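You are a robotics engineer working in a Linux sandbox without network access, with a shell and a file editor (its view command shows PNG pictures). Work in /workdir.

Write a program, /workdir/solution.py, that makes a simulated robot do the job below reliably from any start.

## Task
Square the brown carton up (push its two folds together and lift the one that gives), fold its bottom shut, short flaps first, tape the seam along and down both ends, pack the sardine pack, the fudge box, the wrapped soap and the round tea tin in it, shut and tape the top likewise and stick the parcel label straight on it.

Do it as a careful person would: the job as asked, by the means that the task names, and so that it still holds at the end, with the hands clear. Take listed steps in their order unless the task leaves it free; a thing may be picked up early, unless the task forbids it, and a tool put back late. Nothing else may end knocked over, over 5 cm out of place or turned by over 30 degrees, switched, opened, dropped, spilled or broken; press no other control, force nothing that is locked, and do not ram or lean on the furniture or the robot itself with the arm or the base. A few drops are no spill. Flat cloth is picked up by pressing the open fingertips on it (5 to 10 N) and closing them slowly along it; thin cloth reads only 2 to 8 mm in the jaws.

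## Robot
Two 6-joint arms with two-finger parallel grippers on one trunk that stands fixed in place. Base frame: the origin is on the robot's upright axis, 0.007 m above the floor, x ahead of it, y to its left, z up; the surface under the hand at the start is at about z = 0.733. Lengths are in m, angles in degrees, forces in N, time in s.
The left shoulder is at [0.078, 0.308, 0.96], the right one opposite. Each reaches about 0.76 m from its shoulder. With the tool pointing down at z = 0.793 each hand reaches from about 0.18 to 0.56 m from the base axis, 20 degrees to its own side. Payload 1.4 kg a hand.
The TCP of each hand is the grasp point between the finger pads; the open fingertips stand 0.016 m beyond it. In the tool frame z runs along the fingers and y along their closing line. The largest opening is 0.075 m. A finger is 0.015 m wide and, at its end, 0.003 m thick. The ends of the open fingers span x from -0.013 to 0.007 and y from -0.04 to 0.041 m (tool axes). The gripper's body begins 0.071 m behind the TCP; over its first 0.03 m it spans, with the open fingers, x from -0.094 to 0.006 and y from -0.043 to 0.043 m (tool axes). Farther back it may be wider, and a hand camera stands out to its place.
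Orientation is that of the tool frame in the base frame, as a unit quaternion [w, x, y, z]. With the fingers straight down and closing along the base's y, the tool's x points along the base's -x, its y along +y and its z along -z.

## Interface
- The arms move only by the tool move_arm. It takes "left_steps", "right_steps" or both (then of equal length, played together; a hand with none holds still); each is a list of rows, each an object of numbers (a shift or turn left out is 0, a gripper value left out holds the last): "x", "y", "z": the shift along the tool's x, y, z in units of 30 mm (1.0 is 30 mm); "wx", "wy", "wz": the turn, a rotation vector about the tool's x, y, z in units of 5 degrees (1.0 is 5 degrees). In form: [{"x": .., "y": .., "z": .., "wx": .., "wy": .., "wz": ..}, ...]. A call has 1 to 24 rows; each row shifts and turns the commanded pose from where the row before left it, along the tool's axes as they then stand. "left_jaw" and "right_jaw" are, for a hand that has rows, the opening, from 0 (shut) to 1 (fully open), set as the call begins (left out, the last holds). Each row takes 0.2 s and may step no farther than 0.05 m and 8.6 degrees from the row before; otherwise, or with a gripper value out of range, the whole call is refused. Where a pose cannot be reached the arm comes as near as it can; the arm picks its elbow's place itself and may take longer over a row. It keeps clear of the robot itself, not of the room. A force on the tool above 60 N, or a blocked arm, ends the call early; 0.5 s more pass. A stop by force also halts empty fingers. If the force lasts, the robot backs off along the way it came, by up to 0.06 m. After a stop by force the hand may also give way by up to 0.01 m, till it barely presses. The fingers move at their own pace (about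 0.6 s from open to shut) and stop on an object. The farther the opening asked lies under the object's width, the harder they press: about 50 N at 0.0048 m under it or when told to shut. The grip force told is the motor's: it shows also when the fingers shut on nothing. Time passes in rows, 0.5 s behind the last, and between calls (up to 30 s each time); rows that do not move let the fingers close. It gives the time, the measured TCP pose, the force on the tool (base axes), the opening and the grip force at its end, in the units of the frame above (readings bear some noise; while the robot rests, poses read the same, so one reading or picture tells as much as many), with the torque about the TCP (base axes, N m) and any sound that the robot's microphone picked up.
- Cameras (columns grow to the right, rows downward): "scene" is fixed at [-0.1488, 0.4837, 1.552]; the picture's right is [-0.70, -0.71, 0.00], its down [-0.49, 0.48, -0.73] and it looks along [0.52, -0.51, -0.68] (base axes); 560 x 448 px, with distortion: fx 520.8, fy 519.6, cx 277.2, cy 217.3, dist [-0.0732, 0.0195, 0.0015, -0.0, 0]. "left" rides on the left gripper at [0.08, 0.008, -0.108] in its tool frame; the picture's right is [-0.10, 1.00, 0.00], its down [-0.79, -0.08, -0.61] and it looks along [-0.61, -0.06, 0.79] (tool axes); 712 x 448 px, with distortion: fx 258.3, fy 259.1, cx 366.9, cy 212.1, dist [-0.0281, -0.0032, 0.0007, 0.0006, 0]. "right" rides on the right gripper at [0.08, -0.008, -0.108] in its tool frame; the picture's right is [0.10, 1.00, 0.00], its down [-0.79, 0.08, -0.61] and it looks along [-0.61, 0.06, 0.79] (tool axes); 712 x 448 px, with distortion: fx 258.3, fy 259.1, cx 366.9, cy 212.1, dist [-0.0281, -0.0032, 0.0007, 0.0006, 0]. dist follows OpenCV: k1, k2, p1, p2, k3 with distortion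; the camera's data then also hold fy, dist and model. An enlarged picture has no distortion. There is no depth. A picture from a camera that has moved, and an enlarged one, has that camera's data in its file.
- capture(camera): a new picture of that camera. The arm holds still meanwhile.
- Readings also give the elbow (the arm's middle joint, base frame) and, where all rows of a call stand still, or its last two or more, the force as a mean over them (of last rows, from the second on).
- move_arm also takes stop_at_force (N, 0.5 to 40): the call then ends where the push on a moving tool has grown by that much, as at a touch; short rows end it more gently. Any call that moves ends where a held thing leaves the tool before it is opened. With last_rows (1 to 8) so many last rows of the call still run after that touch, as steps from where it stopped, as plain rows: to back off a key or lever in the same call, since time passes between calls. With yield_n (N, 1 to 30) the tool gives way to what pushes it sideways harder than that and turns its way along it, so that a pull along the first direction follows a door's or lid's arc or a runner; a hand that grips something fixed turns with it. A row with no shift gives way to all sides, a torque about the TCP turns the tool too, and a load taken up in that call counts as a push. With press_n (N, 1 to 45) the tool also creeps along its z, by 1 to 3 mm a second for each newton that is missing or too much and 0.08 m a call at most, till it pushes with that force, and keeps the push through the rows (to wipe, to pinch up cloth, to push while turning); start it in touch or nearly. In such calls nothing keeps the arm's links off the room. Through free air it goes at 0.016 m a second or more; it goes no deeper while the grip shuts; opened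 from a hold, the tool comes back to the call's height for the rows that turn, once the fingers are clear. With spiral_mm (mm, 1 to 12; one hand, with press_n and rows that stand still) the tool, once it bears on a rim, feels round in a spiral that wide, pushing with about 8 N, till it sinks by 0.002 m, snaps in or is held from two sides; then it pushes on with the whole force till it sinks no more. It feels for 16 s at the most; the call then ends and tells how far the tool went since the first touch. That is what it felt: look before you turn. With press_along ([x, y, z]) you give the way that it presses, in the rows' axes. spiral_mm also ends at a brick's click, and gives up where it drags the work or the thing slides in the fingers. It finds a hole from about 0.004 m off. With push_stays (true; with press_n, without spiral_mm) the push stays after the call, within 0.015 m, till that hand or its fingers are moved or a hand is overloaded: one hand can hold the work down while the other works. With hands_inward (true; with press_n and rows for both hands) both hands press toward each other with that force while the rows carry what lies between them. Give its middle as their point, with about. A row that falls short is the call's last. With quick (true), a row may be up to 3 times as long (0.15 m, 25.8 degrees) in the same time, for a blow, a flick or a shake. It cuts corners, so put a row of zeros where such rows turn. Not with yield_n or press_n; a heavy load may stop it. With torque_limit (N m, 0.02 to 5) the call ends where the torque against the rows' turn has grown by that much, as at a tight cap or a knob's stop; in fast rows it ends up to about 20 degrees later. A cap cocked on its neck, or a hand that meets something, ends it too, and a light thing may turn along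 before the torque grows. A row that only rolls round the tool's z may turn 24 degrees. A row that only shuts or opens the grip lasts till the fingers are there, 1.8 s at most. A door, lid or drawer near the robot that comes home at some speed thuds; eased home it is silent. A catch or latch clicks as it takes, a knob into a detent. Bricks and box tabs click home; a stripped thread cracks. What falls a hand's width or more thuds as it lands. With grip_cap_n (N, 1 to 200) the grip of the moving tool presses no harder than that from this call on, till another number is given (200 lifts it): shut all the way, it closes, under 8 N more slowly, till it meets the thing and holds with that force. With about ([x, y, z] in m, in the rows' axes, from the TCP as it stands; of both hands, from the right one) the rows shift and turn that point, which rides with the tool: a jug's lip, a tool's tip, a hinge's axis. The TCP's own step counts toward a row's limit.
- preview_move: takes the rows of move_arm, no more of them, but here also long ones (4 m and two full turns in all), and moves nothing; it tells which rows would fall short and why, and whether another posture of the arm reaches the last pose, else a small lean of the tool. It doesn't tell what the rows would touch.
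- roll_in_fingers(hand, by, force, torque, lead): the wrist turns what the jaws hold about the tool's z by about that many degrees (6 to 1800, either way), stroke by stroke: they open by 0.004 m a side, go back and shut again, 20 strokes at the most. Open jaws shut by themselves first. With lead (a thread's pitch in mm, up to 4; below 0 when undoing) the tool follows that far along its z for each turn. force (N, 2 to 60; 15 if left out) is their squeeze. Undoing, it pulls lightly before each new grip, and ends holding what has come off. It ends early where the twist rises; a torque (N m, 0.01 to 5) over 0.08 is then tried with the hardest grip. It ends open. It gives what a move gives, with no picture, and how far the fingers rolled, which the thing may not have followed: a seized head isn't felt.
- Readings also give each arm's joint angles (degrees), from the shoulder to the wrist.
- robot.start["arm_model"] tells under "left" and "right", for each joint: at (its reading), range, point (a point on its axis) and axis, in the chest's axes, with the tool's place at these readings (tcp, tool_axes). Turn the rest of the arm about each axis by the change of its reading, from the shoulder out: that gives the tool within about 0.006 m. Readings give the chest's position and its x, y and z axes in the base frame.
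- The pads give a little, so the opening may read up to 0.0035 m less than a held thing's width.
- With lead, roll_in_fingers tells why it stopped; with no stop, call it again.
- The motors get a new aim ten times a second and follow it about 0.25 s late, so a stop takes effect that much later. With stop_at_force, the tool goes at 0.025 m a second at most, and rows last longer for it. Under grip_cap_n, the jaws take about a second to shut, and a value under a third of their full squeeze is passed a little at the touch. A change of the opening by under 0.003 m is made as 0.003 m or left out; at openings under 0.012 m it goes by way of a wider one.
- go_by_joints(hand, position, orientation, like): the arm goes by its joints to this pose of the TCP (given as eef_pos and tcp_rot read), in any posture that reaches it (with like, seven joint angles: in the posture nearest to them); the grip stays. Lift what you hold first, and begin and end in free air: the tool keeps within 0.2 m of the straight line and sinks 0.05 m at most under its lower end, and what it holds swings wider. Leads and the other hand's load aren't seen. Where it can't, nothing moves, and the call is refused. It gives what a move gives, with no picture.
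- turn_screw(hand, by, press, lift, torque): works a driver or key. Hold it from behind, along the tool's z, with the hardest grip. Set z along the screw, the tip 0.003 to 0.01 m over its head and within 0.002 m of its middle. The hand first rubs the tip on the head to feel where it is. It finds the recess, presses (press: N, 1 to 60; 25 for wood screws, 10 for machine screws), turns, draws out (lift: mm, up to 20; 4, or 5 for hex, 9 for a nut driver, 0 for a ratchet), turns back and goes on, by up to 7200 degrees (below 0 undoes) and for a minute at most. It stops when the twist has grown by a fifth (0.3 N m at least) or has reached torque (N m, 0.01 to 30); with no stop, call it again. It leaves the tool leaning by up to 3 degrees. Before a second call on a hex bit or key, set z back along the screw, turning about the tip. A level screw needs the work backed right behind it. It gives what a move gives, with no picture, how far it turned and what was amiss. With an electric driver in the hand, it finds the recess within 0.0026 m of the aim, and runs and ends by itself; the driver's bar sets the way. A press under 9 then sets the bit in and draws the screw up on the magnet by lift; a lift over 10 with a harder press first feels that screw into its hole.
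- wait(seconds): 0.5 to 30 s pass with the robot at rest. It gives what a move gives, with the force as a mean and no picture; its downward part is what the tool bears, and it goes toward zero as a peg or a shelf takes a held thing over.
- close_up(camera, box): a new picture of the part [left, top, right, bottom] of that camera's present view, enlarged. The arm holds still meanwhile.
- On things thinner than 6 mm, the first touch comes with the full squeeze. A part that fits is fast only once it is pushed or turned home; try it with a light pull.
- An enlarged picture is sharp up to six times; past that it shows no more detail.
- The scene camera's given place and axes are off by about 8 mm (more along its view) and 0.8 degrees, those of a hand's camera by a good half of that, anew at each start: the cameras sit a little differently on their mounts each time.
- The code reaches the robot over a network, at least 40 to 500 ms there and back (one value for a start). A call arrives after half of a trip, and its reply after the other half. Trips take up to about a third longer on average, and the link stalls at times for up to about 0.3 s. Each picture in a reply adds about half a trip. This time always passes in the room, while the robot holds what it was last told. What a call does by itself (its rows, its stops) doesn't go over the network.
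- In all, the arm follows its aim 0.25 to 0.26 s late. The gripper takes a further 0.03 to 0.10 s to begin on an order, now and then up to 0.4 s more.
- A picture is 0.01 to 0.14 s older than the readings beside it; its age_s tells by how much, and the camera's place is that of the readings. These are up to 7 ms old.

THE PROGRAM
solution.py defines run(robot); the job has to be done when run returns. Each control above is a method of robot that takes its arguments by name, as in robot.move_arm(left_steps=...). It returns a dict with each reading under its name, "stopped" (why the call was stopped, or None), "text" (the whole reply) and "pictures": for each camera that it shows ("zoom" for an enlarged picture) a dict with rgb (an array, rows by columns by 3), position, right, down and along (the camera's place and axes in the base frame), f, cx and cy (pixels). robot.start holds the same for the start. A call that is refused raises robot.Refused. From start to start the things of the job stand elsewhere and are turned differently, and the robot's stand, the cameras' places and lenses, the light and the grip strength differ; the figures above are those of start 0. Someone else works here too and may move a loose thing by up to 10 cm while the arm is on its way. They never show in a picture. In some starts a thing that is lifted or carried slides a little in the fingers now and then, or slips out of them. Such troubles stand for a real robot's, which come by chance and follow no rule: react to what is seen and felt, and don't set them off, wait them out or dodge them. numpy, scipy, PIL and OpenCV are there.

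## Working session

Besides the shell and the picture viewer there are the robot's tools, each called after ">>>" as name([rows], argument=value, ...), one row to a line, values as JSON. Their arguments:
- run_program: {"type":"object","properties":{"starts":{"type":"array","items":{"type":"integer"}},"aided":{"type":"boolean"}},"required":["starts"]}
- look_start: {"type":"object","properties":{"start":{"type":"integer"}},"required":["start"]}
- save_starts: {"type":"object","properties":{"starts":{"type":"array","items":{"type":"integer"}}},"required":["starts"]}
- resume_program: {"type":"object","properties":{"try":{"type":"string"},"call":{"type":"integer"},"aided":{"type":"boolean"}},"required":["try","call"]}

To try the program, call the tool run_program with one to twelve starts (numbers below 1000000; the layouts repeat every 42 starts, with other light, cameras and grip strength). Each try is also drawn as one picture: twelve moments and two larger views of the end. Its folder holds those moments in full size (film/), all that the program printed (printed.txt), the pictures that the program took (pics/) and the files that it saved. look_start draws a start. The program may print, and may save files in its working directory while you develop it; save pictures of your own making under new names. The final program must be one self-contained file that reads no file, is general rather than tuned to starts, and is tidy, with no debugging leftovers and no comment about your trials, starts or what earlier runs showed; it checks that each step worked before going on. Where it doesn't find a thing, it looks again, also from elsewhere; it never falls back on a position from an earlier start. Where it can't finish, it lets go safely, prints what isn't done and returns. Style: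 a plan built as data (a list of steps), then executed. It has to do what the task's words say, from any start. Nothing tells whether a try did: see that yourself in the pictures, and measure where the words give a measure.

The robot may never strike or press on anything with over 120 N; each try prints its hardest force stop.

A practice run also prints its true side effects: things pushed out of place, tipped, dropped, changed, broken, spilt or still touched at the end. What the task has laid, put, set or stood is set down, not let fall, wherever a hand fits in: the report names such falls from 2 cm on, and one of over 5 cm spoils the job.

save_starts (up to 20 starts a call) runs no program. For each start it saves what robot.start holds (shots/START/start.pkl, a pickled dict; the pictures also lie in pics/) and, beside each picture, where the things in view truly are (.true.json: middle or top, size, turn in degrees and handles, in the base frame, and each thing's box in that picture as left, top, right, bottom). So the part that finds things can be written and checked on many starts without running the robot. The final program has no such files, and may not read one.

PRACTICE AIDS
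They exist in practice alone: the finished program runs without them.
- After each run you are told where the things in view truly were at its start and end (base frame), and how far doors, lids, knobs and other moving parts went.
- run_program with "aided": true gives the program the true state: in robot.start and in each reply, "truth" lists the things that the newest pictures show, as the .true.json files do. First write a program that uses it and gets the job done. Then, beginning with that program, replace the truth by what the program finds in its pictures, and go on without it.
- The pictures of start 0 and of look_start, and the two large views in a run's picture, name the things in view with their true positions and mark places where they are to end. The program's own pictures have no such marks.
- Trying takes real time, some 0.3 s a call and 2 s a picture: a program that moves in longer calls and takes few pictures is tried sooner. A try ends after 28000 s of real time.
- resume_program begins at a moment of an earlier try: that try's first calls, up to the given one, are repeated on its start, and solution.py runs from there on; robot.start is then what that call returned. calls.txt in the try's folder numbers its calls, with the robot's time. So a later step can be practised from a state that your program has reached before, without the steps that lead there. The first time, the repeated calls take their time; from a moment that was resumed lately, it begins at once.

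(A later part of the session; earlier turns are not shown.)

```bash
cd /workdir && ls && wc -l src/*.py
```

```text
L.sh
dry.py
ov.py
pics
runs
shots
solution.py
src
start0
tile.py
top.py
v
   65 src/body.py
  147 src/dev.py
  121 src/kin.py
  199 src/plan.py
   47 src/tp.py
  579 total
```

```bash
cd /workdir && cat src/kin.py src/dev.py src/body.py && cat solution.py
```

```text
import math
import numpy as np
from scipy.spatial.transform import Rotation

X, Y, Z = np.eye(3)
SIDES = ("left", "right")
SIGN = {"left": 1.0, "right": -1.0}


def unit(v):
    v = np.asarray(v, float)
    return v / np.linalg.norm(v)


def rot(axis, degrees):
    return Rotation.from_rotvec(np.multiply.outer(np.radians(degrees), unit(axis))).as_matrix()


def expm(v):
    return Rotation.from_rotvec(v).as_matrix()


def logm(R):
    return Rotation.from_matrix(R).as_rotvec()


def pose(p=(0, 0, 0), R=np.eye(3)):
    T = np.tile(np.eye(4), np.broadcast_shapes(np.shape(p)[:-1], np.shape(R)[:-2]) + (1, 1))
    T[..., :3, 3], T[..., :3, :3] = p, R
    return T


def inv(T):
    return pose(-T[:3, :3].T @ T[:3, 3], T[:3, :3].T)


def apply(T, points):
    return np.asarray(points, float) @ T[:3, :3].T + T[:3, 3]


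def axes(z, x=None, y=None):
    """Rotation with this z axis, and its x (or y) axis as near as can be to the given one."""
    z = unit(z)
    x = np.cross(y, z) if x is None else np.asarray(x, float)
    x = unit(x - z * (x @ z))
    return np.column_stack([x, np.cross(z, x), z])


def blend(A, B, s):
    return pose(A[:3, 3] + s * (B[:3, 3] - A[:3, 3]), A[:3, :3] @ expm(s * logm(A[:3, :3].T @ B[:3, :3])))


def gap(A, B):
    """Distance (m) and angle (degrees) between two poses."""
    return np.linalg.norm(A[:3, 3] - B[:3, 3]), math.degrees(np.linalg.norm(logm(A[:3, :3].T @ B[:3, :3])))


# Joint vectors are in radians: base yaw, three pitches, wrist yaw, roll; all right-handed,
# and zero with the upper arm upright and the rest pointing ahead.
UPPER, FORE, FORE_UP, WRIST, HAND, HAND_SIDE = 0.264, 0.245, 0.06, 0.074, 0.1663, 0.044
LINKS = np.array([[0, 0, 0], [0.02, 0, 0], [0, 0, UPPER], [FORE, 0, FORE_UP], [WRIST, 0, 0], [0, 0, 0]])
JOINT_AXES = (2, 1, 1, 1, 2, 0)
TOOL = pose([HAND, 0, -HAND_SIDE], np.column_stack([-Z, Y, X]))
LOW = {"left": np.radians([-173, -88, -88, -88, -88, -118]), "right": np.radians([-148, -88, -88, -88, -88, -118])}
HIGH = {"left": np.radians([148, 118, 85, 88, 88, 118]), "right": np.radians([173, 118, 85, 88, 88, 118])}


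def arm_base(side):
    return np.array([0.06, 0.3 * SIGN[side], 0.96])


def joints_from_reading(side, a):
    s = -SIGN[side]
    return np.radians([s * a[0], a[1], a[3] - 90, a[4], s * (90 - a[5]), s * a[6]])


def link_frames(side, q):
    """Frames of the six links and of the tool, for one joint vector or an array of them."""
    q = np.asarray(q)
    T, frames = pose(arm_base(side)), []
    for n, (link, k) in enumerate(zip(LINKS, JOINT_AXES)):
        M = np.tile(pose(link), q.shape[:-1] + (1, 1))
        i, j = (k + 1) % 3, (k + 2) % 3
        M[..., i, i] = M[..., j, j] = np.cos(q[..., n])
        M[..., j, i] = np.sin(q[..., n])
        M[..., i, j] = -M[..., j, i]
        T = T @ M
        frames.append(T)
    return frames + [T @ TOOL]


def forward(side, q):
    return link_frames(side, q)[-1]


def jacobian(side, q):
    frames = link_frames(side, q)
    w = np.array([F[:3, k] for F, k in zip(frames, JOINT_AXES)])
    r = frames[-1][:3, 3] - np.array([F[:3, 3] for F in frames[:6]])
    return np.vstack([np.cross(w, r).T, w.T])


def inverse(side, T):
    """Joints for tool poses, and their least margin to a limit in degrees (below 0: out of reach)."""
    x, y, z = (np.moveaxis(T[..., :3, k], -1, 0) for k in range(3))
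    w = np.moveaxis((T @ [-HAND_SIDE, 0, -HAND, 1])[..., :3] - arm_base(side), -1, 0)
    q1 = np.arctan2(w[1], w[0])
    c, s = np.cos(q1), np.sin(q1)
    pitch = np.arctan2(-z[2], c * z[0] + s * z[1])
    q5 = np.arcsin(np.clip(c * z[1] - s * z[0], -1, 1))
    r = np.hypot(w[0], w[1]) - 0.02 - WRIST * np.cos(pitch)
    h = w[2] + WRIST * np.sin(pitch)
    fore, d = math.hypot(FORE, FORE_UP), np.hypot(r, h)
    bend = np.arccos(np.clip((d * d - UPPER ** 2 - fore ** 2) / (2 * UPPER * fore), -1, 1))
    q2 = np.arctan2(r, h) - np.arctan2(fore * np.sin(bend), UPPER + fore * np.cos(bend))
    q3 = bend - math.pi / 2 + math.atan2(FORE_UP, FORE)
    q4 = (pitch - q2 - q3 + math.pi) % (2 * math.pi) - math.pi
    up = np.array([c * np.sin(pitch), s * np.sin(pitch), np.cos(pitch)])
    q = np.stack([q1, q2, q3, q4, q5, np.arctan2((up * y).sum(0), -(up * x).sum(0))], -1)
    margin = np.degrees(np.minimum(q - LOW[side], HIGH[side] - q).min(-1))
    return q, np.minimum(margin, 500 * (UPPER + fore - d))
"""development-only helpers"""
import os, time, pickle, json
import numpy as np
from PIL import Image
from kin import *
np.set_printoptions(precision=4, suppress=True, linewidth=170)

def log(*a):
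    with open('log.txt','a') as f: print(*a,file=f)

def project(p,P):
    P=np.atleast_2d(P)-p['position']
    c=np.c_[P@p['right'],P@p['down'],P@p['along']]
    x,y=c[:,0]/c[:,2],c[:,1]/c[:,2]
    if p.get('dist') is not None:
        k1,k2,p1,p2,k3=p['dist'];r2=x*x+y*y;g=1+k1*r2+k2*r2*r2+k3*r2**3
        x,y=x*g+2*p1*x*y+p2*(r2+2*x*x),y*g+p1*(r2+2*y*y)+2*p2*x*y
    return np.c_[p['f']*x+p['cx'],p.get('fy',p['f'])*y+p['cy']]

class Dev:
    def __init__(s,robot,state=None):
        s.r=robot; s.last=robot.start; s.n=0; s.shots=0; s.T={}
        if state:
            s.__dict__.update(pickle.load(open('/workdir/runs/'+state,'rb')))
        else:
            s.cmd={k:s.pose(k) for k in SIDES}
            s.scene={k:v for k,v in robot.start['pictures']['scene'].items() if k!='rgb'}
        s.note(robot.start)
    def note(s,r):
        if 'left_eef_pos' in r: s.last={k:v for k,v in r.items() if k!='pictures'}
        for t in r.get('truth',[]): s.T[t['name'].replace('brown carton ','')]=dict(t,n=s.n)
    def save(s):
        pickle.dump({k:v for k,v in s.__dict__.items() if k!='r'},open(f'st{s.n}.pkl','wb'))
    def call(s,name,**k):
        s.n+=1
        r=getattr(s.r,name)(**k); s.note(r)
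        ex=[l for l in r['text'].split('\n') if not l.startswith(('time','stops so far','stopped in','left_','right_','chest','taken')) and 'joints allow' not in l and 'times; it has' not in l]
        if ex or r['stopped']: log('  call',s.n,name,r['stopped'],ex)
        return r
    def pose(s,k):
        w,x,y,z=s.last[k+'_tcp_rot']
        return pose(s.last[k+'_eef_pos'],Rotation.from_quat([x,y,z,w]).as_matrix())
    def q(s,k): return joints_from_reading(k,s.last[k+'_joint angles'])
    def jgo(s,k,T):
        x,y,z,w=Rotation.from_matrix(T[:3,:3]).as_quat()
        r=s.call('go_by_joints',hand=k,position=[float(v) for v in T[:3,3]],orientation=[float(v) for v in (w,x,y,z)])
        s.cmd[k]=T.copy(); s.save(); return r
    def rows(s,paths,**kw):
        n=len(next(iter(paths.values())))
        for k,P in paths.items():
            m=min(inverse(k,T)[1] for T in P)
            if m<0:
                log('  OUT OF REACH',s.n,k,round(m,1),np.degrees(inverse(k,P[-1])[0]).round())
                if m<-3 and type(s.r).__name__!='Fake': raise SystemError('reach')
        for i in range(0,n,24):
            a={}
            for k,P in paths.items():
                rows=[]
                for T in P[i:i+24]:
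                    D=inv(s.cmd[k])@T
                    v=np.r_[D[:3,3]/0.03,np.degrees(logm(D[:3,:3]))/5]
                    rows.append(dict(zip(('x','y','z','wx','wy','wz'),map(float,v)))); s.cmd[k]=T
                a[k+'_steps']=rows
            r=s.call('move_arm',**a,**kw)
            if r['stopped']:
                for k in SIDES: s.cmd[k]=s.pose(k)
                s.save(); return r
            s.save()
        return r
    def move(s,left=None,right=None,v=0.15,w=35,joint=False,hold=0,**kw):
        goals={k:(g if isinstance(g,list) else [g]) for k,g in (('left',left),('right',right)) if g is not None}
        paths={k:[] for k in goals}; cur=dict(s.cmd)
        for i in range(len(next(iter(goals.values())))):
            def at(k,u):
                if joint and u<1:
                    a,b=inverse(k,cur[k])[0],inverse(k,goals[k][i])[0]
                    return forward(k,a+u*(b-a))
                return blend(cur[k],goals[k][i],u)
            n=1
            for k in goals:
                P=[at(k,u) for u in np.linspace(0,1,11)]
                for A,B in zip(P,P[1:]):
                    d,a=gap(A,B); n=max(n,math.ceil(10*d/(v*.2)-1e-6),math.ceil(10*a/(w*.2)-1e-6))
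            for k in goals:
                paths[k]+=[at(k,(j+1)/n) for j in range(n)]
            for k in goals: cur[k]=goals[k][i]
        for k in goals: paths[k]+=[paths[k][-1]]*hold
        return s.rows(paths,**kw)
    def jaw(s,k,val,n=1,**kw):
        return s.rows({k:[s.cmd[k]]*n},**{k+'_jaw':val},**kw)
    def by(s,k,d):
        T=s.cmd[k].copy(); T[:3,3]+=d; return T
    def keep(s,p,name):
        s.shots+=1
        fn=f's{s.n:03d}_{name}'
        Image.fromarray(p['rgb']).save(fn+'.png')
        pickle.dump(dict(pic=p,last=s.last,cmd=s.cmd,T=s.T),open(fn+'.pkl','wb')); s.save(); return p
    def cap(s,cam,name=''):
        return s.keep(s.call('capture',camera=cam)['pictures'][cam],cam+name)
    def zoombox(s,cam,box,name=''):
        return s.keep(s.call('close_up',camera=cam,box=[int(b) for b in box])['pictures']['zoom'],'z'+cam+name)
    def zoom(s,P,size=0.25,name=''):
        u,v=project(s.scene,np.array(P,float))[0]
        h=s.scene['f']*size/np.linalg.norm(np.array(P)-s.scene['position'])*0.8
        h=min(h,220)
        u=np.clip(u,h*1.25,560-h*1.25);v=np.clip(v,h,448-h)
        return s.zoombox('scene',[u-h*1.25,v-h,u+h*1.25,v+h],name)
    def show(s,k,tag=''):
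        T=s.pose(k)
        log(s.n,tag,k,'pos',T[:3,3],'err mm',((T[:3,3]-s.cmd[k][:3,3])*1000).round(1),'deg',np.degrees(logm(T[:3,:3]@s.cmd[k][:3,:3].T)).round(1),'F',s.last[k+'_contact_force'],'M',s.last[k+'_moment'],'w',s.last[k+'_grip_width'],s.last[k+'_gripper_force'])
    def angles(s,tag=''):
        c=s.T['brown carton']
        log(s.n,tag,'t',s.last['time'],c['centre'],c['yaw'],c['tilt'],' '.join(''.join(w[0] for w in k.split())+'=%d'%t['now']+('?' if t['n']!=s.n else '') for k,t in sorted(s.T.items(),key=lambda kt:kt[0].split()[::-1]) if 'now' in t))
    def settle(s,k,T,n=3,tol=0.002):
        """correct the command till the reading is at T"""
        for i in range(n):
            M=s.pose(k); e=T[:3,3]-M[:3,3]
            if np.linalg.norm(e)<tol: break
            C=s.cmd[k].copy(); C[:3,3]+=e; C[:3,:3]=T[:3,:3]@M[:3,:3].T@C[:3,:3]
            s.move(**{k:C})
def tip(p,R,o=(-0.003,0,0.016)):
    return pose(np.asarray(p)-R@np.array(o),R)
K=np.array([80,80,80,10,10,10.])
def push(k,T,F,o=(-0.003,0,0.016)):
    q,m=inverse(k,T); F=np.asarray(F,float)
    tau=jacobian(k,q).T@np.r_[F,np.cross(T[:3,:3]@np.array(o),F)]
    return forward(k,q+tau/K)
def felt(d,k,o=(-0.003,0,0.016)):
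    q=d.q(k); J=jacobian(k,q); r=d.pose(k)[:3,:3]@np.array(o)
    Jp=J[:3]+np.cross(J[3:].T,r).T
    w=1/np.array([.35,2,1.4,.3,.3,.3])
    return np.linalg.lstsq(Jp.T*w[:,None],w*K*(q-inverse(k,d.cmd[k])[0]),rcond=None)[0]
def sh(d,k,tag=''):
    T=d.pose(k)
    log(d.n,tag,k[0],'tip',(apply(T,[-0.003,0,0.016])*1000).round(0),'dq',np.degrees(d.q(k)-inverse(k,d.cmd[k])[0]).round(1),'felt',felt(d,k).round(1),'F',d.last[k+'_contact_force'],'w',d.last[k+'_grip_width'])
def jsettle(d,k,T,n=3,tol=0.0015):
    qd=inverse(k,T)[0]
    for i in range(n):
        e=qd-d.q(k); g=gap(d.pose(k),T)
        if g[0]<tol and g[1]<0.6: break
        d.move(**{k:forward(k,inverse(k,d.cmd[k])[0]+e)})
def loads(k,T,L):
    """command for pose T when the tool must exert forces F at tool points o: L=[(F,o),..]"""
    q,m=inverse(k,T); w=np.zeros(6)
    for F,o in L:
        F=np.asarray(F,float); w+=np.r_[F,np.cross(T[:3,:3]@np.array(o),F)]
    return forward(k,q+jacobian(k,q).T@w/K)
from kin import *

TIP = np.array([-0.003, 0.0, 0.016])
ARM_BALLS = {1: [(0, 0, 0.13, 0.042), (0, 0, 0.2, 0.042)],
             2: [(0, 0, 0, 0.055), (0.06, 0, 0.06, 0.045), (0.12, 0, 0.06, 0.038), (0.18, 0, 0.06, 0.038)],
             3: [(0, 0, 0, 0.045), (0.03, 0, 0.05, 0.035), (0.074, 0, 0.06, 0.037)]}
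TRUNK = [(pose([0.0, 0, 0.5]), (0.16, 0.42, 0.355)), (pose([-0.05, 0, 1.2]), (0.05, 0.1, 0.4))]


def hand_balls(opening):
    """Balls (x, y, z, radius) in the tool frame that cover a hand."""
    balls = []
    for s in (0.0, 0.2, 0.45, 0.7, 0.95):
        r = 0.0015 + 0.011 * s
        for x in np.linspace(0.005 - r, -0.010 - 0.078 * s + r, 2 + (s > 0.5)):
            balls += [(x, side * (opening / 2 + r), 0.0145 - 0.078 * s, r) for side in (1, -1)]
    balls += [(x, y, -0.085, 0.016) for x in (-0.008, -0.044, -0.080) for y in (-0.029, 0.029)]
    balls += [(-0.044, 0, z, 0.032) for z in (-0.12, -0.15, -0.175)]
    return np.array(balls + [(0.01, 0, -0.124, 0.008), (0.045, 0, -0.122, 0.008), (0.088, 0, -0.118, 0.018)])


def arm_balls(side, q, opening, held=()):
    """Centres and radii of the balls that cover an arm, its hand and what it holds."""
    frames = link_frames(side, q)
    groups = [(frames[6], np.vstack([hand_balls(opening), *held]))] + [(frames[k], np.array(b)) for k, b in ARM_BALLS.items()]
    centres = [B[:, :3] @ np.swapaxes(F[..., :3, :3], -1, -2) + F[..., None, :3, 3] for F, B in groups]
    return np.concatenate(centres, -2), np.concatenate([B[:, 3] for _, B in groups])


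def box_distance(points, box):
    T, half = box
    d = np.abs((points - T[:3, 3]) @ T[:3, :3]) - half
    outside = np.maximum(d, 0)
    return np.sqrt(np.einsum("...k,...k", outside, outside)) + np.minimum(d.max(-1), 0)


def tool_turns():
    """An even spread of tool orientations, from level to straight down."""
    n = np.arange(200) + 0.5
    z = 0.1 - 1.1 * n / len(n)
    ways = np.c_[np.sqrt(1 - z * z) * np.cos(2.39996 * n), np.sqrt(1 - z * z) * np.sin(2.39996 * n), z]
    return np.concatenate([axes(way, X) @ rot(Z, np.arange(0, 360, 20)) for way in ways])


ANY_TURN = tool_turns()

# The carton's frame: origin in its middle, x along the seam, z towards its top. Sizes are to the walls' middles.
LENGTH, WIDTH, HEIGHT, FLAP, CARD = 0.244, 0.174, 0.101, 0.085, 0.004
WALLS = ("left", "back", "right", "front")
ENDS = {"top": 1, "bottom": -1}


def carton_plates(B, corner=90.0, flaps=None):
    """Walls and flaps as boxes, each with x along the crease, y outward and z away from the middle or the crease."""
    u = rot(Z, 180 - corner) @ X
    along, across = (LENGTH - CARD) * X, (WIDTH - CARD) * u
    plates = {}
    for wall, middle, span in zip(WALLS, (along, across, -along, -across), (-across, along, across, -along)):
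        W = B @ pose(middle / 2, axes(Z, span)) @ pose(CARD / 2 * Y)
        half, rim = np.linalg.norm(span) / 2, HEIGHT / 2 - 0.0035 * (wall in ("left", "right"))
        plates[wall] = W, (half, CARD / 2, rim)
        for end, s in ENDS.items():
            crease = W @ pose(s * rim * Z, axes(s * Z, y=Y) @ rot(X, (flaps or {}).get((wall, end), 0.0)))
            plates[wall, end] = crease @ pose(FLAP / 2 * Z), (half - 0.002, CARD / 2, FLAP / 2)
    return plates
import sys; sys.path.insert(0,'/workdir/src')
from tp import *
def run(robot):
    d=Dev(robot); t=d.T['brown carton']; d.zt=t['centre'][2]-0.002; C=pose(t['centre'],rot(Z,t['yaw']+90)); mid=apply(C,[0,-0.07,0])
    W=[(pose([0.5,-0.2,d.zt]),(0.5,0.7,0.07)),(pose([0.88,-0.2,d.zt]),(0.22,0.5,0.27))]
    rng=np.random.default_rng(1); park=lambda k:forward(k,np.radians([SIGN[k]*60,-35,15,75,0,0]))
    d.move(left=park('left'),right=park('right'),joint=True); d.cap('scene'); d.zoom(mid,0.35)
    for k in SIDES:
        Q=rng.uniform(np.radians([-90,-60,-65,-75,-70,-108]),np.radians([90,85,70,78,70,108]),(60000,6)); Cam=forward(k,Q)@cam_mount(k)
        v=np.einsum('nij,ni->nj',Cam[:,:3,:3],mid-Cam[:,:3,3]); r=np.linalg.norm(v,axis=1)
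        Q=Q[(v[:,2]>0)&(np.abs(v[:,0]/v[:,2])<.4)&(np.abs(v[:,1]/v[:,2]+.3)<.2)&(r>.26)&(r<.5)&((Cam[:,2,3]-d.zt)/r>.5)]
        Q=Q[shortfall(d,k,Q,W)==0]; S=[Q[0]]
        for i in range(23): S.append(Q[np.argmax(np.min([np.linalg.norm(Q-s,axis=1) for s in S],0))])
        log(k,len(Q))
        while S:
            q=S.pop(int(np.argmin([np.linalg.norm(s-d.q(k)) for s in S]))); go(d,k,forward(k,q),W); d.cap(k)
        go(d,k,park(k),W)
```

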